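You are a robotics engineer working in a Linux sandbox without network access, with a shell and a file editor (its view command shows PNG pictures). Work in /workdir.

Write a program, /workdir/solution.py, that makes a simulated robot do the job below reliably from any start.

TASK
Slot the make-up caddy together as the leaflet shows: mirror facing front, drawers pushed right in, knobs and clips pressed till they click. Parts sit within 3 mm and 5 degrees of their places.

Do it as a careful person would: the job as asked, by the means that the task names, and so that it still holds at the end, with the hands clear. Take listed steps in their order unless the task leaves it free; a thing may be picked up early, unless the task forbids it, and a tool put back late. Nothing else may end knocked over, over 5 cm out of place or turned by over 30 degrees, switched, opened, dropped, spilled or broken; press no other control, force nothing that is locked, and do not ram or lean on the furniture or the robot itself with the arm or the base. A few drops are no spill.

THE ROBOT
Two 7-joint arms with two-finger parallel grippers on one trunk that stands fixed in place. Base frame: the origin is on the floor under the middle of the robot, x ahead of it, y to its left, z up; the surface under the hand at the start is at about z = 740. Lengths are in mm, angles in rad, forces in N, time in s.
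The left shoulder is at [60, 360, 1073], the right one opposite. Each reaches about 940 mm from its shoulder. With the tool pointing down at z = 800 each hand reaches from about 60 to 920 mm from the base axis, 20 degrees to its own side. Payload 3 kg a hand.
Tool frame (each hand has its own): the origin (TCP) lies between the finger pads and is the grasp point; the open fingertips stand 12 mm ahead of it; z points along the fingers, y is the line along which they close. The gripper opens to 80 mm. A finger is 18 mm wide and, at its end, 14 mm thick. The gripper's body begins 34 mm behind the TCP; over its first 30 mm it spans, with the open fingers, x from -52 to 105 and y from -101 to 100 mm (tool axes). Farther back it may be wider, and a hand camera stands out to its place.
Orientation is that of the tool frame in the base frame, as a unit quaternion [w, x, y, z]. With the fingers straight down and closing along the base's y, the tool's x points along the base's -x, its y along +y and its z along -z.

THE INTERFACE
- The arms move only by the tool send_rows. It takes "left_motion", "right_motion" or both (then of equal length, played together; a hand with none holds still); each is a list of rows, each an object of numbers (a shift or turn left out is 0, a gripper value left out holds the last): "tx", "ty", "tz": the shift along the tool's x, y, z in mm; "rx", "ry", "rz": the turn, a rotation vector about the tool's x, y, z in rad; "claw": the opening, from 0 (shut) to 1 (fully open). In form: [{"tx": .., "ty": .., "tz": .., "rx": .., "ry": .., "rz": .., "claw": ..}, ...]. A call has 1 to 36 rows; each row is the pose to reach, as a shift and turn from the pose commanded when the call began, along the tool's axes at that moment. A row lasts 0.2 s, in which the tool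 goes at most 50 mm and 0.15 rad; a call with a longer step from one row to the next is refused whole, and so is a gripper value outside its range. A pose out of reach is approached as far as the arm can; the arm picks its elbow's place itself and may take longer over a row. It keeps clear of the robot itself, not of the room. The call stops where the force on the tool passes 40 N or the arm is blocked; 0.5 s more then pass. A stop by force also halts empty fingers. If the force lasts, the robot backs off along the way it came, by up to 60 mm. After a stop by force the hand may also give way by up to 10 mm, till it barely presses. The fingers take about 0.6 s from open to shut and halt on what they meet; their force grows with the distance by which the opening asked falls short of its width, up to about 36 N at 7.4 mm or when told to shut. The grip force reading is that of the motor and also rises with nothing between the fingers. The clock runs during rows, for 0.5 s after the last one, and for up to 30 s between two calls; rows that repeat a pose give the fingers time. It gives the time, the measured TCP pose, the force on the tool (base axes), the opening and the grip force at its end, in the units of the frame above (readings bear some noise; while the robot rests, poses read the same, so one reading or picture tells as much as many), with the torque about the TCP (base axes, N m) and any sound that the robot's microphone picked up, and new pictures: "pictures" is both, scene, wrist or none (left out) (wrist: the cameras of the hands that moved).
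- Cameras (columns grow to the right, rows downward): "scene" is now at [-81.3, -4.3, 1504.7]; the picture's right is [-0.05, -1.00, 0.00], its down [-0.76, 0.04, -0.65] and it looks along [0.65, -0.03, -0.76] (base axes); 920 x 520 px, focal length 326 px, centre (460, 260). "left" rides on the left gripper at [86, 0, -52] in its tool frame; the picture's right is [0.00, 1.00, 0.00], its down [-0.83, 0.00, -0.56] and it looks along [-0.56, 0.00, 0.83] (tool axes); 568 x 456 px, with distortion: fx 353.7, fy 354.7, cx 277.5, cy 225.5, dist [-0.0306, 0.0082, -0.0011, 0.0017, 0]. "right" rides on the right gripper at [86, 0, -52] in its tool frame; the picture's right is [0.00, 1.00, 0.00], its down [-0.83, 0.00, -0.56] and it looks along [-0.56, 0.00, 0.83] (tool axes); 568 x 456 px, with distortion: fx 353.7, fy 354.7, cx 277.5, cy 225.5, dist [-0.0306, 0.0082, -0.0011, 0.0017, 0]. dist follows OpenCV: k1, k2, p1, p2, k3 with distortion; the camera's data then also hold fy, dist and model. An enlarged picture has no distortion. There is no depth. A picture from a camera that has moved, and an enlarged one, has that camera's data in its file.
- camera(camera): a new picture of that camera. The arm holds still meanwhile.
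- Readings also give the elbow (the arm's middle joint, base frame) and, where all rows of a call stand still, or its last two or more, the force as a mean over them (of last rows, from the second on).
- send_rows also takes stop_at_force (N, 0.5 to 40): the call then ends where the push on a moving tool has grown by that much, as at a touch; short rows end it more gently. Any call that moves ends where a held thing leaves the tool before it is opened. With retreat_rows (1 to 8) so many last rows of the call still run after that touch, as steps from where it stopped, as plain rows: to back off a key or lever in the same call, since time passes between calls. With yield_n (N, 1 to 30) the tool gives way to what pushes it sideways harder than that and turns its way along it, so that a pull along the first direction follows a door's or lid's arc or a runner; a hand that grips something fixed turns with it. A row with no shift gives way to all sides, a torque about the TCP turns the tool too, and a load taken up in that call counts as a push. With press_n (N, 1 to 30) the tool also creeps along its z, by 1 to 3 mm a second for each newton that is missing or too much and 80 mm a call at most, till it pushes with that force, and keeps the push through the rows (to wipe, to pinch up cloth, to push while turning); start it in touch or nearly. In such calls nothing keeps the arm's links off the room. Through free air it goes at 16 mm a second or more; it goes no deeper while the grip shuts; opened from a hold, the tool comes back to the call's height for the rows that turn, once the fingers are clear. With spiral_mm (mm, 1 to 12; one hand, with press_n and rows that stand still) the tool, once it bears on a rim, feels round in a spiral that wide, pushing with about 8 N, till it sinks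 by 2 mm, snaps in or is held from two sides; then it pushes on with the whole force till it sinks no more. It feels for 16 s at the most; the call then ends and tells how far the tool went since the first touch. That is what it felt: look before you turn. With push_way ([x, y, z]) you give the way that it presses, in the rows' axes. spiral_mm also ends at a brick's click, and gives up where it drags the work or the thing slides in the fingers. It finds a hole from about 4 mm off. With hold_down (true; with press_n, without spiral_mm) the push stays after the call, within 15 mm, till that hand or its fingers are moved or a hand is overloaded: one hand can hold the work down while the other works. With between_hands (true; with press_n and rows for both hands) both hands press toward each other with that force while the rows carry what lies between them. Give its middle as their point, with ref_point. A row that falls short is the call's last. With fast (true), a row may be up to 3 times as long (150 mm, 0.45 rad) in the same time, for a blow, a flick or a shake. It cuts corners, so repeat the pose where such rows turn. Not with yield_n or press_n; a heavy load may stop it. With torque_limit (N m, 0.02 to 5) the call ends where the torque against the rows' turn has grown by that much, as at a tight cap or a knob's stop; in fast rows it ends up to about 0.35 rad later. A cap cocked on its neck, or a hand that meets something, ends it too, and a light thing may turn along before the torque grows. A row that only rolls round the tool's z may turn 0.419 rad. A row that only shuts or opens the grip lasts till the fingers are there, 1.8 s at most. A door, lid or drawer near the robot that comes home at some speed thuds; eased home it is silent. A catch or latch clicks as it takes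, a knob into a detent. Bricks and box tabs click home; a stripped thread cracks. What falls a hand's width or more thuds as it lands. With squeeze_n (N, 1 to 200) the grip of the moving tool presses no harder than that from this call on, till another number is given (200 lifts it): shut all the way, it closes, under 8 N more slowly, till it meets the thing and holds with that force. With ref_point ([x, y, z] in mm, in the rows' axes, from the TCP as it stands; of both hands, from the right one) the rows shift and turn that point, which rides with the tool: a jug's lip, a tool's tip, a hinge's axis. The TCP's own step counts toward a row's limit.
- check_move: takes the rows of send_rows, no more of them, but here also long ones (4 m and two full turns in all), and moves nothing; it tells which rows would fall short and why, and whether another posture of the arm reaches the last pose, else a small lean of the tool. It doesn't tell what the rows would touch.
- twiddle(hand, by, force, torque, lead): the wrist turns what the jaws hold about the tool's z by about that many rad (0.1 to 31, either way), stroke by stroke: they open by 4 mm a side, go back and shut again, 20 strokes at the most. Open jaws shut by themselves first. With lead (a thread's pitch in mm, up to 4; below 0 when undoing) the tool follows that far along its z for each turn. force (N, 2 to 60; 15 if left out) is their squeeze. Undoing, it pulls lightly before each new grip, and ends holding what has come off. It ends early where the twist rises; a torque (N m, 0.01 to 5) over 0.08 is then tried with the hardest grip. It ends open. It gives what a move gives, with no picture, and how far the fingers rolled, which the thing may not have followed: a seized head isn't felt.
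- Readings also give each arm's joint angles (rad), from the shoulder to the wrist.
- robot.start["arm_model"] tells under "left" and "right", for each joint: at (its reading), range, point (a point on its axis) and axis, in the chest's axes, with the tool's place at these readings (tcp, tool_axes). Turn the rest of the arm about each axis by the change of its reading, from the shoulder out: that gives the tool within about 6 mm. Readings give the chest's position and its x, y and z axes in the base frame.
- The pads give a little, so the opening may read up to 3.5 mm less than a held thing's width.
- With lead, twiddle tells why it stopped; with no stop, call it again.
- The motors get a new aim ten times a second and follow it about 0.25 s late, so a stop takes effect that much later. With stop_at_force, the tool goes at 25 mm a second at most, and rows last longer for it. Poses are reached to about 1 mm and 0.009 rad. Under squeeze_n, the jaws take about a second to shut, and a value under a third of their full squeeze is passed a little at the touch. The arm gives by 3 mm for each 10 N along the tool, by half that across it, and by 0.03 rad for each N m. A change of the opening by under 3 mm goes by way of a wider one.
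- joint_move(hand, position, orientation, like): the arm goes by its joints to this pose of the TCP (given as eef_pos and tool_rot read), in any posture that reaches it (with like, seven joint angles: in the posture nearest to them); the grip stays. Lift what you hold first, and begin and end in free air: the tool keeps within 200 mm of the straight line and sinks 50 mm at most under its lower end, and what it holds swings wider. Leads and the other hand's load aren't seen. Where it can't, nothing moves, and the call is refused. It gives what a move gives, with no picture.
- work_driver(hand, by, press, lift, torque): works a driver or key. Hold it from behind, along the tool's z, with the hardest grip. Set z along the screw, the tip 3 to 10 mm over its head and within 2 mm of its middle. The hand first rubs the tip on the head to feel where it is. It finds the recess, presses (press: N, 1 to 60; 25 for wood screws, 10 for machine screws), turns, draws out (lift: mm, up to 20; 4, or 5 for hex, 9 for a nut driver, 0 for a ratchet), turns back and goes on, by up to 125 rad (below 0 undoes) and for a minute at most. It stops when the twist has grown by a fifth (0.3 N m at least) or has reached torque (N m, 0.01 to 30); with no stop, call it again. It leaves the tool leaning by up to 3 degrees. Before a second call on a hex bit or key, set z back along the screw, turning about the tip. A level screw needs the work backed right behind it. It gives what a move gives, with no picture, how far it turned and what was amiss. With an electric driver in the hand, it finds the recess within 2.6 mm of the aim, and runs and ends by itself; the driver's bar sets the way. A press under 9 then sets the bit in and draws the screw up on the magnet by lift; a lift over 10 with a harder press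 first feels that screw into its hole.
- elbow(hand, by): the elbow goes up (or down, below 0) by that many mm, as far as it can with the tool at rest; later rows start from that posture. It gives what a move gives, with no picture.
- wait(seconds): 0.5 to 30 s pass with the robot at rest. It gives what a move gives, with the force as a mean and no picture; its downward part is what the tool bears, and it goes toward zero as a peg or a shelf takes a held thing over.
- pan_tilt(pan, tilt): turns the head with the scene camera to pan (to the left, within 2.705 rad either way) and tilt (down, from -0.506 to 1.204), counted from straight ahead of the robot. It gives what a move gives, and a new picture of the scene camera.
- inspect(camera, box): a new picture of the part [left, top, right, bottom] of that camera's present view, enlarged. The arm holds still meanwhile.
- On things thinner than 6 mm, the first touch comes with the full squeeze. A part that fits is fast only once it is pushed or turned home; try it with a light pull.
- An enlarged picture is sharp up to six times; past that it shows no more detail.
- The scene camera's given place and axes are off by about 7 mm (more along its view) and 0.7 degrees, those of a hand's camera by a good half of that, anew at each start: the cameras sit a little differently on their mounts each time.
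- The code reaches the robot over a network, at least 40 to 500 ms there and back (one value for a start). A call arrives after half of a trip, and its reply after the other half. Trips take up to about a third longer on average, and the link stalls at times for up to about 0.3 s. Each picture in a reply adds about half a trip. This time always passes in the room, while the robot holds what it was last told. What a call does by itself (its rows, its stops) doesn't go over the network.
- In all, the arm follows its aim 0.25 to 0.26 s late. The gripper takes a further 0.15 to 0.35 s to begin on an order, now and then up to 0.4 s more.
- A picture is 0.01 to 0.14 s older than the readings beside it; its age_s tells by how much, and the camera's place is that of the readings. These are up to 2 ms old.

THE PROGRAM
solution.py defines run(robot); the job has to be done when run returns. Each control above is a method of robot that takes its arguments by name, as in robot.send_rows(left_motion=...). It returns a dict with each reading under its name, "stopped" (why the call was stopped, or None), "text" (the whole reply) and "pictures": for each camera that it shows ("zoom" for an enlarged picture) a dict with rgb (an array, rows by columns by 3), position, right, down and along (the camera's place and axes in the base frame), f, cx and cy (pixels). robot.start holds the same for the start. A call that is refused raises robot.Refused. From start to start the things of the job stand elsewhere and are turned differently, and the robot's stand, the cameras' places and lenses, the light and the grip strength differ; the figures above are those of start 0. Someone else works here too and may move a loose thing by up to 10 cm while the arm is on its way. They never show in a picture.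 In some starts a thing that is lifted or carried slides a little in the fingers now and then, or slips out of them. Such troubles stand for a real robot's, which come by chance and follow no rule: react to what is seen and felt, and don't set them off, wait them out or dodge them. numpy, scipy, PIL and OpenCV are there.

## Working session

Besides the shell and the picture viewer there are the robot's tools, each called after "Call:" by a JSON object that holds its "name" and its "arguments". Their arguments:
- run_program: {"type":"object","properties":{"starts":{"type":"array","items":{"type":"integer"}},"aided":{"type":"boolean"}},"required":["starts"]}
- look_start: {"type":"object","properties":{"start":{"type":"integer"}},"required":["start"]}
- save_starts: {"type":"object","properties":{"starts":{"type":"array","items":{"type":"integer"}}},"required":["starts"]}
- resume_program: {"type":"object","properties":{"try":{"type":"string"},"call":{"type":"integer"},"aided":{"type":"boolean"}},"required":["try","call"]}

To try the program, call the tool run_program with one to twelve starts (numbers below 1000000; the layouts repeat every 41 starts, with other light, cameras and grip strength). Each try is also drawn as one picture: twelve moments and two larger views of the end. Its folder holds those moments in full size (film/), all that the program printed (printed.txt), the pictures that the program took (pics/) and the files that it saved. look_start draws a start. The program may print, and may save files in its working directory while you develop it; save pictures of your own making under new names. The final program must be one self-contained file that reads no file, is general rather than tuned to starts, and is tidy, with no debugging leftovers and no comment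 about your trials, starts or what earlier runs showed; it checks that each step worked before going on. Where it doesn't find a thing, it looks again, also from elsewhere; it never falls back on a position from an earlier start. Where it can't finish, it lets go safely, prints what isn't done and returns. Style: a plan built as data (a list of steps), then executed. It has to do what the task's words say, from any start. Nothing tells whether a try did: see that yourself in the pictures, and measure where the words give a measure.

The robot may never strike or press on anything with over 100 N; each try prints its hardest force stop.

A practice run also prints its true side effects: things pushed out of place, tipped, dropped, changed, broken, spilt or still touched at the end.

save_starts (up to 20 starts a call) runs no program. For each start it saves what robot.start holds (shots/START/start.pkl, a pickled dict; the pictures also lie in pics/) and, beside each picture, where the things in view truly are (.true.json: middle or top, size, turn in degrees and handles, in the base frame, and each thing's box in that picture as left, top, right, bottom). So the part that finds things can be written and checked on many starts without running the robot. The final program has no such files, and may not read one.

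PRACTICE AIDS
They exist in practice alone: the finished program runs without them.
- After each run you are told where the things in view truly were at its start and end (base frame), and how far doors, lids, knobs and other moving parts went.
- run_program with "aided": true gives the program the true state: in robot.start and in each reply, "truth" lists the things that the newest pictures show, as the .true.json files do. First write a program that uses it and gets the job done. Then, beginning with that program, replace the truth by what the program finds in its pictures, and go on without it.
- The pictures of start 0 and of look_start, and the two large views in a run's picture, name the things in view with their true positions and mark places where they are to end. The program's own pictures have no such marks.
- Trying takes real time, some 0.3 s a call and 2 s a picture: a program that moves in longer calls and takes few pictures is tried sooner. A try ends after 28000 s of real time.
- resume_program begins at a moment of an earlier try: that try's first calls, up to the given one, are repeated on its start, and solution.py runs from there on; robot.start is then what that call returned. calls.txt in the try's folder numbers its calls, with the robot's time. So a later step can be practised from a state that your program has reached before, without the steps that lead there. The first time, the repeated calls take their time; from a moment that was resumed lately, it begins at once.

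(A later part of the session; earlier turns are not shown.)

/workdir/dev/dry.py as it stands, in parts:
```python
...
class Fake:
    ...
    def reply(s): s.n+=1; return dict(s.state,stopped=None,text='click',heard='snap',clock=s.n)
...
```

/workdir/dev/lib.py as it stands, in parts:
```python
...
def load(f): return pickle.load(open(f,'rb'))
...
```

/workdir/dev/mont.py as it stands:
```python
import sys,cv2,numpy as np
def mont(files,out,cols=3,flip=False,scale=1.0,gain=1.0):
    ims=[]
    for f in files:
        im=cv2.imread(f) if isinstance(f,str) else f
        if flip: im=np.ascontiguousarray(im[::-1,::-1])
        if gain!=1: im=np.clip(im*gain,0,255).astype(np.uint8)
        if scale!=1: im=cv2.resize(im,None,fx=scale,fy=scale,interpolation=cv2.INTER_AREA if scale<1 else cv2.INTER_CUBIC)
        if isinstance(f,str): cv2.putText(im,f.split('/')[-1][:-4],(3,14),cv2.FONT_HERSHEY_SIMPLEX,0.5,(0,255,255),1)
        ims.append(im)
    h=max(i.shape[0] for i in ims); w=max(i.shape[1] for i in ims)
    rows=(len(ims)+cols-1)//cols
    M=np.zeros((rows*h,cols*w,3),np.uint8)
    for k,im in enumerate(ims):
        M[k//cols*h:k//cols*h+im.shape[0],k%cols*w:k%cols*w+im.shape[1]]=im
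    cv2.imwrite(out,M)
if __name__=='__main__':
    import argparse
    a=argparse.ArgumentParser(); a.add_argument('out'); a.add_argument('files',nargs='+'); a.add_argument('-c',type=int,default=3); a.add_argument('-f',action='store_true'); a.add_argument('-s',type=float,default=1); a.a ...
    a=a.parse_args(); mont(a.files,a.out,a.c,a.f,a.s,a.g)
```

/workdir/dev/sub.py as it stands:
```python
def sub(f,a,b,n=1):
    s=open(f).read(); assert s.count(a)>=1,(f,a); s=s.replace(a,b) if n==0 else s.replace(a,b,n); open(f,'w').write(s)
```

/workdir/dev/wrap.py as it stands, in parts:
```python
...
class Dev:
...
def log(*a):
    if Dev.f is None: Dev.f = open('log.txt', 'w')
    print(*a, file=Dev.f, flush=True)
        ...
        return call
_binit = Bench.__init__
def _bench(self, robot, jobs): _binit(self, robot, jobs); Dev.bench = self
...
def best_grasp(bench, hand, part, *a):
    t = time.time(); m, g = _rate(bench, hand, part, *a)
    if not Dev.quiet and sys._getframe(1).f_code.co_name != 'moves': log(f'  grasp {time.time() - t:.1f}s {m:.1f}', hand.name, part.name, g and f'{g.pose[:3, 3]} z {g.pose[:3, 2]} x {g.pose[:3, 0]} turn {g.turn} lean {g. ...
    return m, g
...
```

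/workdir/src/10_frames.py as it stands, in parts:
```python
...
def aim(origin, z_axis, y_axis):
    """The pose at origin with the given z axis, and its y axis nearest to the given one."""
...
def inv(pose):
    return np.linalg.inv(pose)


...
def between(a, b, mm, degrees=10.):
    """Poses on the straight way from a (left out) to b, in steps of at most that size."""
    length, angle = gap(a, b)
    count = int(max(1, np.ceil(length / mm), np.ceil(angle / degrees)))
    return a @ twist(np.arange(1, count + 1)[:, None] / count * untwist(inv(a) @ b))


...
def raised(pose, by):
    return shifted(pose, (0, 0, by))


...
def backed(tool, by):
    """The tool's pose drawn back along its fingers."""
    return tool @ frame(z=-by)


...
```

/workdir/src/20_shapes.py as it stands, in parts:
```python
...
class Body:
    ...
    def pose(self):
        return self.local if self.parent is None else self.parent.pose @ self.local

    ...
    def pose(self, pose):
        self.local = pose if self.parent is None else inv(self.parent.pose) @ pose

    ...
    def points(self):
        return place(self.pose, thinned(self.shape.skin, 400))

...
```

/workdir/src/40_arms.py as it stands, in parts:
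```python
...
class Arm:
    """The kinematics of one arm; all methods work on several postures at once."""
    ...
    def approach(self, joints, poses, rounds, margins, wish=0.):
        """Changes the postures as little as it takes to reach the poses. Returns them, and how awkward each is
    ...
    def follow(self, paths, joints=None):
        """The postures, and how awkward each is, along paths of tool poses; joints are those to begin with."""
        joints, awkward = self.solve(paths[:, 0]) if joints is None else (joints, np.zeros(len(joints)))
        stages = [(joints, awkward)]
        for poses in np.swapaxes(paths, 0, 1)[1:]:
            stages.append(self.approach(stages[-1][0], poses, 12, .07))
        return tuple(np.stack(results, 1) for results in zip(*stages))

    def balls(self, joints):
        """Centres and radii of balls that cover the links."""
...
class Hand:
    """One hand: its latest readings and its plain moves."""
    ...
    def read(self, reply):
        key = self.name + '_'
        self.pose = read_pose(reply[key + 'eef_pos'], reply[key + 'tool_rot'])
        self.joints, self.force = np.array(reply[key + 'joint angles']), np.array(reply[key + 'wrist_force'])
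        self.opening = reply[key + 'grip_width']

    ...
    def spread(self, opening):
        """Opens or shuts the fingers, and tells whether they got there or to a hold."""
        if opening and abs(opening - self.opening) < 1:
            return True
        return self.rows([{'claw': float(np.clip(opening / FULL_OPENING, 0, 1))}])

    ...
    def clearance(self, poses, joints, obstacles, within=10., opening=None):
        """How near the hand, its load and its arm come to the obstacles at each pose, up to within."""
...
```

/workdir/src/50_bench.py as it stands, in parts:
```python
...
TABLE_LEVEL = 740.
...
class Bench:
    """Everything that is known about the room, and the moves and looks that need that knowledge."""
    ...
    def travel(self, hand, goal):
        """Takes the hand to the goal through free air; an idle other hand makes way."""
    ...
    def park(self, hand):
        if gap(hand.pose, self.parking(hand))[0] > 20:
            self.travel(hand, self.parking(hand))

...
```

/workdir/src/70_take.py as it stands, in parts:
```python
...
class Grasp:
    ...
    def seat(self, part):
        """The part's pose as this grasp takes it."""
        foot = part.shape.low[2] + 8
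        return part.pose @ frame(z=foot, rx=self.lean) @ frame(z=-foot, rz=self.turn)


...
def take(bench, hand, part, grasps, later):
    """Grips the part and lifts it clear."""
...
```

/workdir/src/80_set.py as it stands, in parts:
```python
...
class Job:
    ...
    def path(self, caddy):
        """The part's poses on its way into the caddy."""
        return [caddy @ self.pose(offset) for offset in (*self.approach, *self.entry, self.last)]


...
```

```bash
cd /workdir && cat dev/dry.py
```

```text
"""kinematic dry run with perfect perception: python dev/dry.py starts..."""
import sys,os
os.environ['OMP_NUM_THREADS']=os.environ['OPENBLAS_NUM_THREADS']='1'
exec(open('/workdir/dev/lib.py').read())
import traceback,builtins
V='-v' in sys.argv
class Fake:
    class Refused(Exception): pass
    def __init__(s,start):
        s.start=start; s.state={k:v for k,v in start.items() if k not in('pictures',)}; s.n=0; s.worst={}
    def put(s,h,pose,q):
        s.state[h+'_eef_pos']=pose[:3,3]; s.state[h+'_tool_rot']=np.roll(Rotation.from_matrix(pose[:3,:3]).as_quat(),1); s.state[h+'_joint angles']=q
    def reply(s): s.n+=1; return dict(s.state,stopped=None,text='click',heard='snap',clock=s.n)
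    def joint_move(s,hand,position,orientation,like):
        s.put(hand,read_pose(position,orientation),like); return s.reply()
    def wait(s,seconds): return s.reply()
    def send_rows(s,**k):
        for h in('left','right'):
            rows=k.get(h+'_motion')
            if not rows: continue
            H=getattr(B,h); P=H.pose@twist([[r.get(a,0)*f for a,f in zip(('tx','ty','tz','rx','ry','rz'),[1]*3+[180/np.pi]*3)] for r in rows])
            (q,),(aw,)=H.arm.follow(np.array([[H.pose,*P]]),H.joints[None]); q,aw=q[1:],aw[1:]
            if np.isinf(aw).any() or abs(np.diff(np.r_[H.joints[None],q],axis=0)).max()>1.2: note(f'{h} rows infeasible at {P[-1][:3,3]} jump {abs(np.diff(np.r_[H.joints[None],q],axis=0)).max(0)}')
            if 'tx' in rows[0]:
                c=H.clearance(P,q,H.other.bodies(),20).min()
                if c<10: note(f'{h} near other arm {c:.0f}')
                load,H.load=H.load,None
                for b in B.scene+B.surroundings:
                    if b is load or (s.label=='turn the base to the hands' and load): continue
                    c=H.clearance(P,q,[b],3).min()
                    if c<.5 and not(H.opening<1): note(f'{h} hand touches {b.name} {c:.1f}')
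                H.load=load
            s.put(h,P[-1],q[-1])
            if 'claw' in rows[-1]:
                w=rows[-1]['claw']*80
                if w==0 and GR[0] and GR[0].width and sys._getframe(4).f_code.co_name=='close_on': w=GR[0].width-.5
                s.state[h+'_grip_width']=w
        return s.reply()
def note(m):
    if (R.label,m[:28]) not in NOTES: NOTES.add((R.label,m[:28])); builtins.print('   !',R.label,':',m)
GR=[None]; _bg=best_grasp
def best_grasp(bench,hand,part,*a):
    t=time.time(); m,g=_bg(bench,hand,part,*a); GR[0]=g
    if V or (g and m<-6 and sys._getframe(1).f_code.co_name=='grip'): builtins.print(f'     {hand.name} {part.name} {m:.1f} {time.time()-t:.1f}s',g and f'{g.pose[:3,3]} z {g.pose[:3,2]} x {g.pose[:3,0]} turn {g.turn} lean {g.lean}')
    if (not g or m<-6.5) and W and (sys._getframe(1).f_code.co_name=='grip' or sys._getframe(3).f_code.co_name=='make_room' or sys._getframe(1).f_code.co_name=='reach_for'): why(bench,hand,part,*a)
    return m,g
W='-w' in sys.argv
def why(bench,hand,part,grasps,later,along=()):
    out=[]
    for g in grasps:
        poses=np.array([backed(g.seat(part)@g.pose,d) for d in(70,25,0)]+[p@g.pose for p in later]+[backed(later[-1]@g.pose,30)])
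        q,aw=[np.concatenate(r,1)[0] for r in zip(*map(hand.arm.follow,[poses[None,:3],poses[None,3:]]))]; bad=[]
        for b in bench.obstacles(hand,[part]):
            c=hand.clearance(poses,q,[b],5,g.opening)
            if c.min()<2.5: bad.append((round(c.min(),1),b.name,int(c.argmin())))
        out.append((np.isinf(aw).any()*100-min([b[0] for b in bad]+[3]),f'        {g.pose[:3,3]} z {g.pose[:3,2]} x {g.pose[:3,0]} t{g.turn} l{g.lean} aw {aw.max():.1f}@{aw.argmax()} '+' '.join(f'{n}@{k}:{c:.1f}' for c,n,k in sorted(bad)[:4])))
    builtins.print('      why',part.name); [builtins.print(o[1]) for o in sorted(out)[:6]]
_fw=Bench.free_way
def fw(self,hand,goal,posture):
    r=_fw(self,hand,goal,posture); obstacles=self.obstacles(hand)+hand.other.bodies()
    if r is None and '-n' in sys.argv:
        q=np.linspace(hand.joints,posture,20); P=hand.arm.forward(q)[0]
        builtins.print('      no way',hand.name,hand.pose[:3,3],'->',goal[:3,3],goal[:3,2],hand.joints,posture,[(b.name,hand.clearance(P,q,[b],30).round().tolist()) for b in obstacles if hand.clearance(P,q,[b],30).min()<24])
    return r
Bench.free_way=fw
def fake_locate(self,bodies,spot,radius=0,closely=True):
    for b in bodies:
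        if b.shape is KNOB and b.pose[2,2]>-.9: z=b.pose[:3,2]; b.pose=frame(*b.pose[:2,3],740,rz=np.degrees(np.arctan2(z[1],z[0])))@frame(z=6.5,ry=88)
Bench.locate=fake_locate
Bench.examine=lambda self,b,pose: fake_locate(self,[b],0)
_sa=set_aside
def set_aside(bench,thing,site):
    a=thing.middle; t=time.time(); r=_sa(bench,thing,site); builtins.print('     aside',R.label,':',thing.name,a,'->',thing.middle,r,f'{time.time()-t:.0f}s'); return r
def fit(gs,views,scene):
    for g in gs: g.support=1.
    return 1.
refine=fit
track=lambda *a: 1.
Hand.picture=lambda s,p: Body('view',None,s.pose@s.camera.mount)
if not V: print=lambda *a: None
def fake_survey(bench,n):
    dice=np.random.default_rng(n)
    t=json.load(open(f'/workdir/shots/{n%30}/pics/000_scene.true.json')); t=t['things'] if isinstance(t,dict) else t
    get=lambda name:[x for x in t if x['name']==name]
    for h in(bench.left,bench.right): h.line(raised(h.pose,max(1070-h.pose[2,3],1))); bench.park(h)
    for name,shape,_,parts in RACKS:
        bench.things[name]=Body(name,shape); bench.things.update({p:Body(p,f,pose,bench[name]) for p,f,pose in parts})
    set_racks(bench,frame(*get('long back board')[0]['centre'][:2],740))
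    bench.things.update({name:Body(name,shape) for name,shape in {**LARGE_THINGS,**SMALL_THINGS}.items()})
    at=lambda x,z,d=0: frame(*x['centre'][:2],z,rz=x['yaw']+d)
    bench['base'].pose=at(get('caddy base')[0],752,0)
    if n>=30: bench['base'].pose=bench['base'].pose@frame(rz=180)
    for nm,x in zip(('lower drawer','upper drawer'),get('small drawer')): bench[nm].pose=at(x,740)
    bench['cup'].pose=at(get('brush cup')[0],740); bench['shelf'].pose=at(get('drawer shelf')[0],756); bench['window board'].pose=at(get('window board')[0],756)
    bench['upper knob'].pose=bench.racks@frame(-45.5,-25,22); bench['lower knob'].pose=bench.racks@frame(-45.5,25,22)
    todo=[('left clip',frame()),('right clip',frame())]+[[],[('lower knob',frame(z=6.5,ry=88))],[('lower knob',frame(z=16,rx=180))]][n%3]
    for nm,rest in todo:
        bench[nm].local=None
        while 1:
            p=bench.racks@frame(dice.uniform(-200,-75),dice.uniform(-160,150),rz=dice.uniform(0,360))@rest
            if room_for(bench[nm].shape.skin,p[None],bench.scene,20)[0]>GAP: break
        bench[nm].pose=p
GAP=12
for st in PLAN:
    if st[1] is mount: st[2].force=.01
_mis=misplacement; FIRST=set()
def misplacement(bench,part,views):
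    if (part.name,R) not in FIRST and '-p' in sys.argv and [st for st in PLAN if st[0]==part.name][0][2].pushes and 'drawer' not in part.name: FIRST.add((part.name,R)); part.local=raised(bench.jobs[part.name].home,3)
    return _mis(bench,part,views)
def begin(n):
    global R,B,NOTES
    R=Fake(load(f'/workdir/shots/{n%30}/start.pkl')); R.label='survey'; NOTES=set(); B=Bench(R,JOBS); fake_survey(B,n)
for n in [int(a) for a in sys.argv[1:] if a[0]!='-']:
    t0=time.time(); begin(n)
    builtins.print('== start',n)
    for label,action,*args in PLAN[1:]:
        R.label=label
        if V: builtins.print('  ',label,f'{time.time()-t0:.0f}s')
        try: action(B,*args)
        except Trouble as e:
            builtins.print('   TROUBLE',label,':',e)
            for h in(B.left,B.right): h.load=None; h.busy=False; R.put(h.name,B.parking(h),h.arm.solve(B.parking(h))[0][0]); h.read(R.state); h.aimed=h.pose
            if action is mount: B[args[0].part].parent=B['base']; B[args[0].part].local=args[0].home
    builtins.print('   site',untwist(B['base'].pose)[[0,1,5]],'calls',R.n,f'{time.time()-t0:.0f}s',flush=True)
```

```bash
cd /workdir && ls runs/024_start9/film | head -20; python - <<'E'
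import cv2,glob,numpy as np
f=sorted(glob.glob('/workdir/runs/024_start9/film/*'))
im=cv2.imread('/workdir/runs/024_start9/film.png'); print(im.shape)
cv2.imwrite('/tmp/a.jpg',cv2.resize(im[600:1000,:640],None,fx=1.8,fy=1.8))
E
cat > /tmp/t.py <<'E'
exec(open('/workdir/dev/lib.py').read())
s=load('/workdir/shots/9/start.pkl')
chest = aim(s['chest position'], s['chest axes'][2], s['chest axes'][1])
A=Arm(s['arm_model']['right'],chest); print(A.low,A.high, A.points[0])
for q in ([-0.26,0.23,0.06,2.8,-0.49,-0.24,0.12],):
    c,r=A.balls(np.array([q])); print(np.c_[c[0],r,c[0][:,1]-r])
E
python /tmp/t.py
```

```text
00_0s.png
01_31s.png
02_66s.png
03_124s.png
04_193s.png
05_292s.png
06_489s.png
07_680s.png
08_893s.png
09_1046s.png
10_1228s.png
11_1416s.png
(1000, 1280, 3)
[-2.86 -1.73 -2.86  0.42 -2.86 -0.58 -3.65] [2.86 1.73 2.86 3.04 2.86 3.12 2.08] [  60.  -359.9 1073. ]
[[ 119.33 -373.64 1188.56   95.   -468.64]
 [ 163.83 -383.95 1275.23  100.   -483.95]
 [ 208.32 -394.25 1361.9   145.   -539.25]
 [ 239.19 -399.25 1268.82   85.   -484.25]
 [ 263.89 -403.26 1194.35   85.   -488.26]
 [ 288.58 -407.26 1119.88  105.   -512.26]
 [ 309.57 -410.66 1056.59  115.   -525.66]
 [ 350.93 -479.45  992.33   62.   -541.45]
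 [ 331.8  -414.26  989.57   62.   -476.26]
 [ 312.66 -349.07  986.8    62.   -411.07]
 [ 423.35 -387.6   984.56   56.   -443.6 ]
 [ 409.92 -389.95 1022.17   56.   -445.95]
 [ 398.17 -392.   1055.07   56.   -448.  ]]
```

View /tmp/a.jpg

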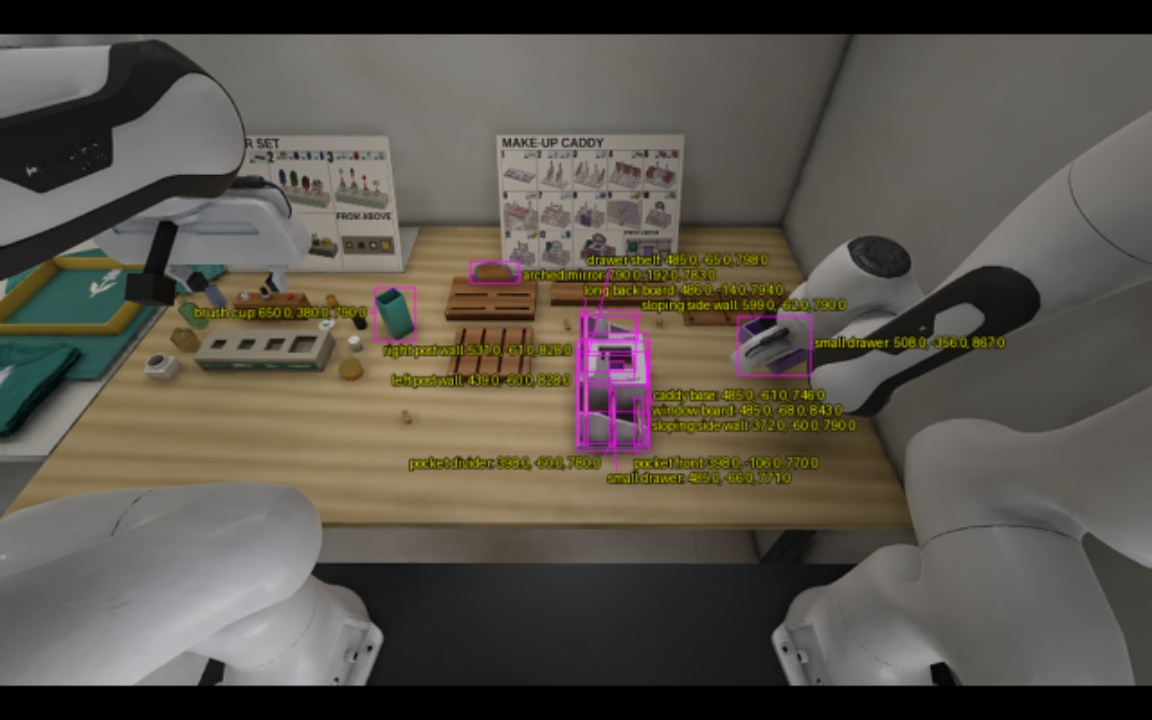

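```bash
cd /workdir && cat dev/build.py; cat dev/lib.py | head -30; ls dev/*.py | tr '\n' ' '
```

```text
import glob,sys,argparse,zlib,base64,pickle
a=argparse.ArgumentParser(); a.add_argument('--final',action='store_true'); a.add_argument('--resume'); a.add_argument('--stop',type=int); a.add_argument('--hook'); a.add_argument('--first',type=int); a=a.parse_args()
s=''.join(open(f).read() for f in sorted(glob.glob('/workdir/src/[0-9]*.py')))
if not a.final:
    s+=open('/workdir/dev/wrap.py').read()
    if a.resume:
        r,k=a.resume.split(':'); raw=open(glob.glob(f'/workdir/runs/{r}*/state{int(k):02d}.pkl')[0],'rb').read()
        s+=f'RESUME = {base64.b64encode(zlib.compress(raw))!r}\n'; s+=f'FIRST = {a.first or int(k)}\n'; print('resume at call',pickle.loads(raw)['calls'])
    if a.stop: s+=f'STOP = {a.stop}\n'
    if a.hook: s+=open(f'/workdir/dev/{a.hook}').read()+'\nHOOK = hook\n'
compile(s,'solution.py','exec'); open('/workdir/solution.py','w').write(s); print(s.count('\n'),'lines')
import glob,sys,pickle,time,json
import numpy as np,cv2
sys.path.insert(0,'/workdir/dev')
from mont import mont
for _f in sorted(glob.glob('/workdir/src/[0-9]*.py')):
    exec(compile(open(_f).read(),_f,'exec'))
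def load(f): return pickle.load(open(f,'rb'))
def overlay(view,bodies,scene,scale=2,flip=True,gain=1.2):
    im=cv2.resize(np.clip(view.rgb[...,::-1]*gain,0,255).astype(np.uint8),None,fx=scale,fy=scale,interpolation=cv2.INTER_CUBIC)
    P,D=view.edges_of(bodies,scene)
    if len(P):
        px,d,n=view.across(P,D); off,cl=view.nearest_edge(px,n,1.5)
        ok=(cl>.3)&(abs(off)<2*np.hypot(.4,.15*view.focal/d))
        for p,o in zip(px,ok):
            cv2.circle(im,tuple(np.int32(((p+.5)*scale-.5)*16)),int(8*scale),(0,255,0) if o else (0,0,255),-1,cv2.LINE_AA,4)
    return np.ascontiguousarray(im[::-1,::-1]) if flip and view.pose[2,1]>0 else im
def oldview(f,h,cal=True):
    import meas
    d=load('/workdir/runs/'+f+'.pkl'); p=meas.L0(f,h) if cal else d['pic']
    T=aim(p['position'],p['along'],p['down']); v=View(p,T); v.state=d['state']; v.extra=d['extra']; return v
def toolpose(st,h):
    T=np.eye(4); q=st[h+'_tool_rot']; T[:3,:3]=Rotation.from_quat([*q[1:],q[0]]).as_matrix(); T[:3,3]=st[h+'_eef_pos']; return T
np.set_printoptions(precision=2,suppress=True,linewidth=170)
def rectify(view,T,ur,vr,s=5,w=0,outline=None,gain=1.3,grid=10):
    """T: frame whose x,y span the plane"""
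    u=np.arange(ur[0],ur[1],1/s); v=np.arange(vr[1],vr[0],-1/s)
    U,V=np.meshgrid(u,v); px=view.project(place(T,np.stack([U,V,U*0+w],-1)))[0].astype('f')
    im=np.clip(cv2.remap(np.ascontiguousarray(view.rgb[...,::-1]),px,None,cv2.INTER_CUBIC)*gain,0,255).astype(np.uint8)
    ov=im.copy()
    if grid:
dev/base.py dev/basepos.py dev/build.py dev/cal1.py dev/cal2.py dev/col.py dev/crop.py dev/dry.py dev/ex1.py dev/ex2.py dev/ex3.py dev/ex4.py dev/ex5.py dev/ex6.py dev/ex7.py dev/h_err.py dev/h_ik.py dev/lev.py dev/lib.py dev/meas.py dev/mont.py dev/replay.py dev/sub.py dev/t1.py dev/t10.py dev/t11.py dev/t12.py dev/t13.py dev/t14.py dev/t15.py dev/t16.py dev/t2.py dev/t3.py dev/t4.py dev/t5.py dev/t6.py dev/t7.py dev/t8.py dev/t9.py dev/wrap.py 
```

```bash
cd /workdir && python - <<'E'
exec(open('dev/sub.py').read())
sub('dev/wrap.py',"_binit = Bench.__init__","""_line, _jump = Hand.line, Hand.jump
def watch(h, q, q0):
    b = Dev.bench; dev = abs(q - h.joints).max()
    wall = h.clearance(h.pose[None], h.joints[None], b.surroundings[1:2], 60)[0] if b.surroundings else 99
    if dev > Dev.dev or wall < 8: log(f'   posture {h.name[0]} dev {dev:.2f} wall {wall:.0f} from', q0, 'want', q, 'got', h.joints)
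def line(h, *poses, **k):
    q0, p0 = h.joints, h.pose; r = _line(h, *poses, **k)
    q = h.arm.follow(np.array([[p0, *between(p0, h.pose, 25)]]), q0[None])[0][0, -1]; watch(h, q, q0); return r
def jump(h, pose, q):
    q0 = h.joints
    try: _jump(h, pose, q)
    finally: watch(h, q, q0)
Hand.line, Hand.jump, Dev.dev = line, jump, .2
_binit = Bench.__init__""")
E
cat > dev/h_wall.py <<'E'
def hook(bench):
    Dev.dev = 0
    h = bench.right; job = bench.jobs['upper drawer']; part = bench['upper drawer']
    for x in bench.hands: x.line(raised(x.pose, max(TABLE_LEVEL + 330 - x.pose[2, 3], 1))); bench.park(x)
    g = best_grasp(bench, h, part, job.grasps, job.path(bench['base'].pose))[1]
    goal = raised(g.seat(part) @ g.pose, 35)
    bench.travel(h, backed(goal, 70))
    h.spread(g.opening); log(h.joints, h.reply['right_elbow'])
    for p in (backed(goal, 22), goal, raised(goal, 28)):
        h.line(p, pace=4, stop_at_force=6); log(h.joints, h.reply['right_elbow'])
    for _ in range(3): h.line(h.aimed); log(h.joints, h.reply['right_elbow'])
    log(h.reply['text'])
E
python dev/build.py --resume 024_start9:16 --stop 16 --hook h_wall.py; sed -n '/^def run/,$p' dev/wrap.py | grep -n "FIRST"
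```

```text
resume at call 625
2762 lines
10:            if RESUME and k == FIRST and not bench.things: restore(bench, st)
19:    PLAN[:] = [(s[0], wrapped(k, s[0], s[1]), *s[2:]) for k, s in enumerate(PLAN)][FIRST if RESUME else 0:STOP]
```

Call:
{"name": "run_program", "arguments": {"starts": [9], "aided": true}}

```text
start 9: the program ran to its end; ended at 23 s after 13 calls; force stops 0; side effects: none; picture: runs/025_start9/film.png
truly, at the start (base frame, mm): caddy base middle [563.0, -97.0, 746.0], turned -88.0 degrees; sloping side wall middle [578.0, 238.0, 792.0], turned -90.0 degrees; left post wall middle [578.0, 151.0, 830.0], turned -90.0 degrees; sloping side wall middle [578.0, 196.0, 792.0], turned -90.0 degrees; right post wall middle [578.0, 115.0, 830.0], turned -90.0 degrees; pocket front middle [701.0, 240.0, 772.0], turned 90.0 degrees; pocket divider middle [746.0, 240.0, 782.0], turned 90.0 degrees; pocket front middle [701.0, 144.0, 772.0], turned -90.0 degrees; pocket divider middle [746.0, 144.0, 782.0], turned -90.0 degrees; arched mirror middle [790.0, 192.0, 783.0], turned -90.0 degrees; long back board middle [793.0, -75.0, 788.0], turned -90.0 degrees; drawer shelf middle [726.0, -290.0, 758.0], turned -90.0 degrees; window board middle [724.0, -427.0, 758.0], turned -90.0 degrees; small drawer middle [503.0, -289.0, 759.0], turned -88.0 degrees; small drawer middle [514.0, -414.0, 759.0], turned -80.0 degrees; brush cup middle [404.0, 122.0, 790.0], turned 138.0 degrees
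truly, at the end (base frame, mm): caddy base middle [563.0, -97.0, 746.0], turned -88.0 degrees; sloping side wall middle [578.0, 238.0, 792.0], turned -90.0 degrees; left post wall middle [578.0, 151.0, 830.0], turned -90.0 degrees; sloping side wall middle [578.0, 196.0, 792.0], turned -90.0 degrees; right post wall middle [578.0, 115.0, 830.0], turned -90.0 degrees; pocket front middle [701.0, 240.0, 772.0], turned 90.0 degrees; pocket divider middle [746.0, 240.0, 782.0], turned 90.0 degrees; pocket front middle [701.0, 144.0, 772.0], turned -90.0 degrees; pocket divider middle [746.0, 144.0, 782.0], turned -90.0 degrees; arched mirror middle [790.0, 192.0, 783.0], turned -90.0 degrees; long back board middle [793.0, -75.0, 788.0], turned -90.0 degrees; drawer shelf middle [726.0, -290.0, 758.0], turned -90.0 degrees; window board middle [724.0, -427.0, 758.0], turned -90.0 degrees; small drawer middle [503.0, -289.0, 759.0], turned -88.0 degrees; small drawer middle [514.0, -414.0, 759.0], turned -80.0 degrees; brush cup middle [404.0, 122.0, 790.0], turned 138.0 degrees
The caddy is assembled.
```

```bash
cd /workdir && head -60 runs/025_start9/log.txt | cut -c1-260 | grep -v "^base\|rack\|^#.* n1 "
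```

```text
== step 16 hook calls 625 clock 0 real 0
#626 0.9 l send_ n2 [ 0.  0. -1.]   -> [ 581.1  176.4 1084.6] F [-0.3  0.  -0.8] T [ 0.   -0.01 -0.01] w 80.0  
   posture l dev 0.00 wall 60 from [0.23 0.01 0.11 2.03 0.   1.11 0.34] want [ 0.23  0.    0.11  2.03 -0.    1.11  0.34] got [0.23 0.01 0.11 2.03 0.   1.11 0.34]
   posture l dev 0.01 wall 60 from [0.23 0.01 0.11 2.03 0.   1.11 0.34] want [-0.1  -0.91 -0.    2.65 -0.    1.4  -0.1 ] got [-0.1  -0.91 -0.01  2.66 -0.01  1.4  -0.1 ]
#628 4.1 r send_ n2 [ 0.1  0.1 -1. ]   -> [ 470.1 -261.5 1079.3] F [-0.2  0.4  0. ] T [ 0.01  0.   -0.03] w 80.2  
   posture r dev 0.00 wall 53 from [ 0.11 -0.39  0.12  2.46  0.05  1.07  0.19] want [ 0.11 -0.39  0.12  2.46  0.05  1.08  0.19] got [ 0.11 -0.39  0.12  2.46  0.05  1.07  0.19]
   posture r dev 0.01 wall 43 from [ 0.11 -0.39  0.12  2.46  0.05  1.07  0.19] want [-0.11 -0.91 -0.    2.65  0.    1.4  -0.11] got [-0.1  -0.91 -0.01  2.65 -0.    1.4  -0.1 ]
  grasp 0.1s -5.7 right upper drawer [-43.25 -27.    33.  ] z [ 0.    0.34 -0.94] x [-0.   -0.94 -0.34] turn 0 lean 0
   posture r dev 0.01 wall 60 from [-0.1  -0.91 -0.01  2.65 -0.    1.4  -0.1 ] want [ 0.16 -0.01 -0.01  2.8   1.21  0.01 -1.23] got [ 0.17 -0.01 -0.02  2.8   1.21  0.01 -1.24]
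[ 0.18 -0.01 -0.02  2.8   1.21  0.01 -1.23] [137.8, -349.9, 1390.3]
#632 13.2 r send_ n13 [ 0.  0. 48.]  {'stop_at_force': 6} -> [ 473.2 -376.8  828. ] F [-0.1  0.4 -0.5] T [ 0.02 -0.04  0.02] w 15.8  
   posture r dev 0.01 wall 60 from [ 0.18 -0.01 -0.02  2.8   1.21  0.01 -1.23] want [ 0.18  0.21 -0.02  2.58  1.84  0.01 -1.85] got [ 0.19  0.21 -0.03  2.58  1.84  0.01 -1.85]
[ 0.19  0.21 -0.03  2.58  1.84  0.01 -1.85] [204.8, -335.4, 1361.7]
#633 15.2 r send_ n7 [ 0.  0. 22.]  {'stop_at_force': 6} -> [ 480.7 -376.5  807.9] F [ 0.  -0.6  0.5] T [-0.01  0.   -0.01] w 15.8  
   posture r dev 0.02 wall 60 from [ 0.19  0.21 -0.03  2.58  1.84  0.01 -1.85] want [ 0.21  0.3  -0.06  2.51  2.    0.03 -2.02] got [ 0.23  0.3  -0.09  2.51  2.    0.04 -2.01]
[ 0.23  0.3  -0.09  2.51  2.    0.04 -2.01] [226.7, -324.8, 1349.1]
#634 17.3 r send_ n8 [ -9.6  -0.  -26.3]  {'stop_at_force': 6} -> [ 480.1 -375.9  835.7] F [ 0.6  0.  -0.6] T [0.03 0.01 0.  ] w 15.8  
   posture r dev 0.02 wall 60 from [ 0.23  0.3  -0.09  2.51  2.    0.04 -2.01] want [ 0.15  0.2   0.01  2.6   1.7   0.   -1.71] got [ 0.17  0.2  -0.    2.6   1.71  0.   -1.71]
[ 0.17  0.2  -0.    2.6   1.71  0.   -1.71] [199.6, -335.7, 1366.2]
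#635 18.3 r send_ n2 [ 0. -0.  0.]   -> [ 480.2 -375.8  835.6] F [-0.1 -0.1  0.6] T [ 0.02 -0.01 -0.03] w 15.8  
   posture r dev 0.01 wall 60 from [ 0.17  0.2  -0.    2.6   1.71  0.   -1.71] want [ 0.17  0.2  -0.    2.6   1.7   0.01 -1.7 ] got [ 0.17  0.2  -0.    2.6   1.71  0.   -1.71]
[ 0.17  0.2  -0.    2.6   1.71  0.   -1.71] [199.6, -335.7, 1366.2]
#636 19.2 r send_ n2 [ 0. -0.  0.]   -> [ 480.2 -375.8  835.7] F [0.4 0.1 0.1] T [-0.05  0.04 -0.02] w 15.8  
   posture r dev 0.01 wall 60 from [ 0.17  0.2  -0.    2.6   1.71  0.   -1.71] want [ 0.17  0.2  -0.    2.6   1.69  0.01 -1.7 ] got [ 0.17  0.2  -0.    2.6   1.71  0.   -1.71]
[ 0.17  0.2  -0.    2.6   1.71  0.   -1.71] [199.6, -335.7, 1366.2]
#637 20.2 r send_ n2 [ 0. -0.  0.]   -> [ 480.2 -375.8  835.7] F [ 0.1  0.8 -0.1] T [ 0.02 -0.03  0.01] w 15.8  
   posture r dev 0.01 wall 60 from [ 0.17  0.2  -0.    2.6   1.71  0.   -1.71] want [ 0.17  0.2  -0.    2.6   1.69  0.01 -1.7 ] got [ 0.17  0.2  -0.    2.6   1.71  0.   -1.71]
[ 0.17  0.2  -0.    2.6   1.71  0.   -1.71] [199.6, -335.7, 1366.2]
clock: 20.2
left_eef_pos: [340.0, 390.0, 1139.8]
left_tool_rot: [0.0, -0.001, 1.0, 0.001]
left_wrist_force: [-0.1, -0.2, 0.7]
left_mean force: [0.25, -0.24, -0.15]
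left_torque: [0.03, 0.01, -0.01]
left_grip_width: 80.0
left_grasp_force: 0.0
left_joint angles: [-0.098, -0.911, -0.007, 2.655, -0.007, 1.396, -0.098]
left_elbow: [-136.6, 342.0, 1329.7]
right_eef_pos: [480.2, -375.8, 835.7]
right_tool_rot: [0.173, -0.088, 0.981, 0.016]
right_wrist_force: [0.1, 0.8, -0.1]
right_mean force: [0.0, -0.11, -0.07]
right_torque: [0.02, -0.03, 0.01]
right_grip_width: 15.8
right_grasp_force: 0.0
right_joint angles: [0.173, 0.195, -0.003, 2.595, 1.705, 0.003, -1.712]
right_elbow: [199.6, -335.7, 1366.2]
right joints allow a turn about the tool's z of: [5.061, -1.92]
chest position: [-0.0, 0.1, 1073.0]
chest axes: [[1.0, 0.0, 0.0], [0.0, 1.0, 0.0], [0.0, 0.0, 1.0]]
head pan, tilt: [-0.082, 0.838]
   posture r dev 0.00 wall 43 from [ 0.17  0.2  -0.    2.6   1.71  0.   -1.71] want [-0.11 -0.91 -0.    2.65  0.    1.4  -0.11] got [-0.1  -0.91 -0.    2.65 -0.    1.4  -0.1 ]
end clock 23 real 12 calls 638 rss 141 cpu 1
right post wall base [48.64  0.28 -0.23  0.05 -0.08 90.09]
```

```bash
cd /workdir && cat > dev/h_wall.py <<'E'
def hook(bench):
    Dev.dev = 0
    h = bench.right; job = bench.jobs['upper drawer']; part = bench['upper drawer']
    for x in bench.hands: x.line(raised(x.pose, max(TABLE_LEVEL + 330 - x.pose[2, 3], 1))); bench.park(x)
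    take(bench, h, part, job.grasps, job.path(bench['base'].pose))
    goal = raised(bench['base'].pose @ job.pose(job.approach[0]) @ inv(part.local), 30)
    try: bench.travel(h, goal)
    finally: log(h.reply['text']); h.load = None
E
python dev/build.py --resume 024_start9:16 --stop 16 --hook h_wall.py; grep -n "^#62[6-9]\|^#63[01] " runs/024_start9/log.txt | cut -c1-330
```

```text
resume at call 625
2758 lines
800:#626 1247.4 l joint n1 [0 0 0]   -> [ 340.   390.1 1140. ] F [-0.6 -0.4  0.6] T [ 0.02 -0.03  0.04] w 79.6  
801:#627 1252.8 r send_ n21 [ 303.5    1.5 -251.2]   -> [ 482.1 -187.4 1214.6] F [0.  0.9 0.6] T [-0.02  0.02  0.01] w 79.5  
802:#628 1254.9 r joint n1 [0 0 0]   -> [ 500.2 -199.9 1120.4] F [0.2 0.6 0.1] T [-0.02  0.03 -0.02] w 79.5  
803:#629 1257.6 r joint n1 [0 0 0]   -> [ 455.9 -380.5  839.1] F [-0.7  0.6  0.4] T [ 0.03  0.   -0.04] w 79.5  
804:#630 1258.9 r send_ n1 [0 0 0] 0.625  -> [ 456.4 -380.1  838.8] F [ 0.3  0.3 -0.9] T [-0.03  0.03  0.01] w 49.3  
```

Call:
{"name": "run_program", "arguments": {"starts": [9], "aided": true}}

```text
start 9: the program ran to its end; ended at 33 s after 18 calls; force stops 0; side effects: kit drawer is still touched; picture: runs/026_start9/film.png
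truly, at the start (base frame, mm): caddy base middle [563.0, -97.0, 746.0], turned -88.0 degrees; sloping side wall middle [578.0, 238.0, 792.0], turned -90.0 degrees; left post wall middle [578.0, 151.0, 830.0], turned -90.0 degrees; sloping side wall middle [578.0, 196.0, 792.0], turned -90.0 degrees; right post wall middle [578.0, 115.0, 830.0], turned -90.0 degrees; pocket front middle [701.0, 240.0, 772.0], turned 90.0 degrees; pocket divider middle [746.0, 240.0, 782.0], turned 90.0 degrees; pocket front middle [701.0, 144.0, 772.0], turned -90.0 degrees; pocket divider middle [746.0, 144.0, 782.0], turned -90.0 degrees; arched mirror middle [790.0, 192.0, 783.0], turned -90.0 degrees; long back board middle [793.0, -75.0, 788.0], turned -90.0 degrees; drawer shelf middle [726.0, -290.0, 758.0], turned -90.0 degrees; window board middle [724.0, -427.0, 758.0], turned -90.0 degrees; small drawer middle [503.0, -289.0, 759.0], turned -88.0 degrees; small drawer middle [514.0, -414.0, 759.0], turned -80.0 degrees; brush cup middle [404.0, 122.0, 790.0], turned 138.0 degrees
truly, at the end (base frame, mm): caddy base middle [563.0, -97.0, 746.0], turned -88.0 degrees; sloping side wall middle [578.0, 238.0, 792.0], turned -90.0 degrees; left post wall middle [578.0, 151.0, 830.0], turned -90.0 degrees; sloping side wall middle [578.0, 196.0, 792.0], turned -90.0 degrees; right post wall middle [578.0, 115.0, 830.0], turned -90.0 degrees; pocket front middle [701.0, 240.0, 772.0], turned 90.0 degrees; pocket divider middle [746.0, 240.0, 782.0], turned 90.0 degrees; pocket front middle [701.0, 144.0, 772.0], turned -90.0 degrees; pocket divider middle [746.0, 144.0, 782.0], turned -90.0 degrees; arched mirror middle [790.0, 192.0, 783.0], turned -90.0 degrees; long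 back board middle [793.0, -75.0, 788.0], turned -90.0 degrees; drawer shelf middle [726.0, -290.0, 758.0], turned -90.0 degrees; window board middle [724.0, -427.0, 758.0], turned -90.0 degrees; small drawer middle [503.0, -289.0, 759.0], turned -88.0 degrees; small drawer middle [361.0, -433.0, 1118.0], turned -90.0 degrees; brush cup middle [404.0, 122.0, 790.0], turned 138.0 degrees
The caddy is assembled.
```

```bash
cd /workdir && head -50 runs/026_start9/log.txt | cut -c1-260 | grep -v "^base\|rack\|^left_\|^chest" | tail -n +8
```

```text
#629 5.9 r joint n1 [0 0 0]   -> [ 339.7 -390.5 1139.8] F [0.  0.3 1.3] T [-0.02  0.03 -0.04] w 80.2  
   posture r dev 0.00 wall 42 from [ 0.11 -0.39  0.12  2.46  0.05  1.07  0.19] want [-0.11 -0.91 -0.    2.65  0.    1.4  -0.11] got [-0.1  -0.91 -0.01  2.65 -0.    1.4  -0.1 ]
  grasp 0.1s -5.7 right upper drawer [-43.25 -27.    33.  ] z [ 0.    0.34 -0.94] x [-0.   -0.94 -0.34] turn 0 lean 0
#630 7.8 r send_ n5 [  0.3  -0.5 -75. ]   -> [ 340.6 -389.5 1213.8] F [ 0.   0.1 -0.2] T [ 0.01 -0.03  0.01] w 80.2  
   posture r dev 0.00 wall 43 from [-0.1  -0.91 -0.01  2.65 -0.    1.4  -0.1 ] want [-0.1  -0.88 -0.    2.45 -0.    1.57 -0.1 ] got [-0.1  -0.88 -0.    2.45 -0.    1.57 -0.1 ]
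#631 9.7 r joint n1 [0 0 0]   -> [ 500.2 -199.7 1120.3] F [-0.4  0.7 -0.4] T [0.05 0.01 0.01] w 80.2  
   posture r dev 0.02 wall 48 from [-0.1  -0.88 -0.    2.45 -0.    1.57 -0.1 ] want [ 0.35 -0.27 -0.    2.24  0.    1.17  0.04] got [ 0.33 -0.27  0.02  2.24  0.01  1.18  0.03]
#632 12.4 r joint n1 [0 0 0]   -> [ 456.5 -380.7  839.1] F [ 0.6 -0.6  0. ] T [0.03 0.02 0.01] w 80.2  
   posture r dev 0.03 wall 6 from [ 0.33 -0.27  0.02  2.24  0.01  1.18  0.03] want [-0.34  0.14  0.09  2.87 -0.6  -0.23  0.18] got [-0.37  0.14  0.12  2.88 -0.58 -0.23  0.16]
#633 13.5 r send_ n1 [0 0 0] 0.625  -> [ 456.7 -380.6  838.6] F [ 0.5 -0.3 -0.2] T [ 0.    0.   -0.02] w 50.1  
  f001 0.3s | upper drawer [ 0.18  0.32  0.09 -0.05 -0.08 -0.19] sup 0.88 n 431
#635 15.2 r send_ n1 [0 0 0] 0.19375  -> [ 456.7 -380.5  838.4] F [ 0.7  0.3 -0.1] T [-0.01  0.    0.  ] w 16.1  
#636 16.9 r send_ n6 [-0.3  0.4 48.1]   -> [ 472.6 -377.   792.4] F [-0.3 -0.8  0. ] T [ 0.01 -0.03 -0.01] w 16.1  
   posture r dev 0.01 wall 19 from [-0.36  0.14  0.12  2.88 -0.57 -0.23  0.15] want [-0.15  0.35 -0.01  2.8  -0.34 -0.36 -0.  ] got [-0.15  0.35 -0.02  2.8  -0.35 -0.36  0.01]
#637 18.9 r send_ n7 [-0.  0. 22.]  {'stop_at_force': 6} -> [ 479.9 -376.1  772.2] F [-0.1 -0.2  0.7] T [ 0.03 -0.03 -0.02] w 16.1  
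   posture r dev 0.00 wall 21 from [-0.15  0.35 -0.02  2.8  -0.35 -0.36  0.01] want [-0.12  0.44 -0.03  2.75 -0.32 -0.4  -0.01] got [-0.12  0.44 -0.04  2.75 -0.32 -0.4  -0.01]
#638 20.2 r send_ n1 [0 0 0] 0.0  -> [ 479.8 -376.1  772.2] F [0.5 0.  0.4] T [-0.02  0.02 -0.03] w 3.8  
#639 22.6 r send_ n9 [ -9.6  -0.  -26.3]  {'stop_at_force': 12} -> [ 479.6 -375.5  801. ] F [-0.6 -0.5 -0.4] T [ 0.    0.   -0.01] w 3.8  
   posture r dev 0.00 wall 18 from [-0.12  0.44 -0.04  2.75 -0.32 -0.4  -0.01] want [-0.18  0.32  0.01  2.79 -0.38 -0.32  0.03] got [-0.17  0.32  0.01  2.79 -0.37 -0.32  0.03]
#640 27.8 r send_ n23 [-21.8 161.8 -91.1]   -> [ 441.3 -217.8  893.7] F [ 0.2  0.  -0.1] T [-0.02  0.03  0.04] w 3.8  
   posture r dev 1.82 wall 60 from [-0.17  0.32  0.01  2.79 -0.37 -0.32  0.03] want [-1.5   0.81  1.53  2.7  -0.92  0.59 -0.73] got [-0.69 -0.15  1.03  2.7   0.9   0.59 -2.  ]
   posture r dev 1.05 wall 60 from [-0.17  0.32  0.01  2.79 -0.37 -0.32  0.03] want [ 0.33 -0.08 -0.02  2.72  0.74  0.5  -1.9 ] got [-0.69 -0.15  1.03  2.7   0.9   0.59 -2.  ]
clock: 27.8
right_eef_pos: [441.3, -217.8, 893.7]
right_tool_rot: [0.123, -0.693, 0.7, 0.122]
right_wrist_force: [0.2, 0.0, -0.1]
right_torque: [-0.02, 0.03, 0.04]
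right_grip_width: 3.8
right_grasp_force: 24.3
right_joint angles: [-0.693, -0.147, 1.03, 2.7, 0.902, 0.586, -2.005]
right_elbow: [102.1, -301.1, 1389.9]
right joints allow a turn about the tool's z of: [4.189, -1.571]
head pan, tilt: [-0.082, 0.838]
```

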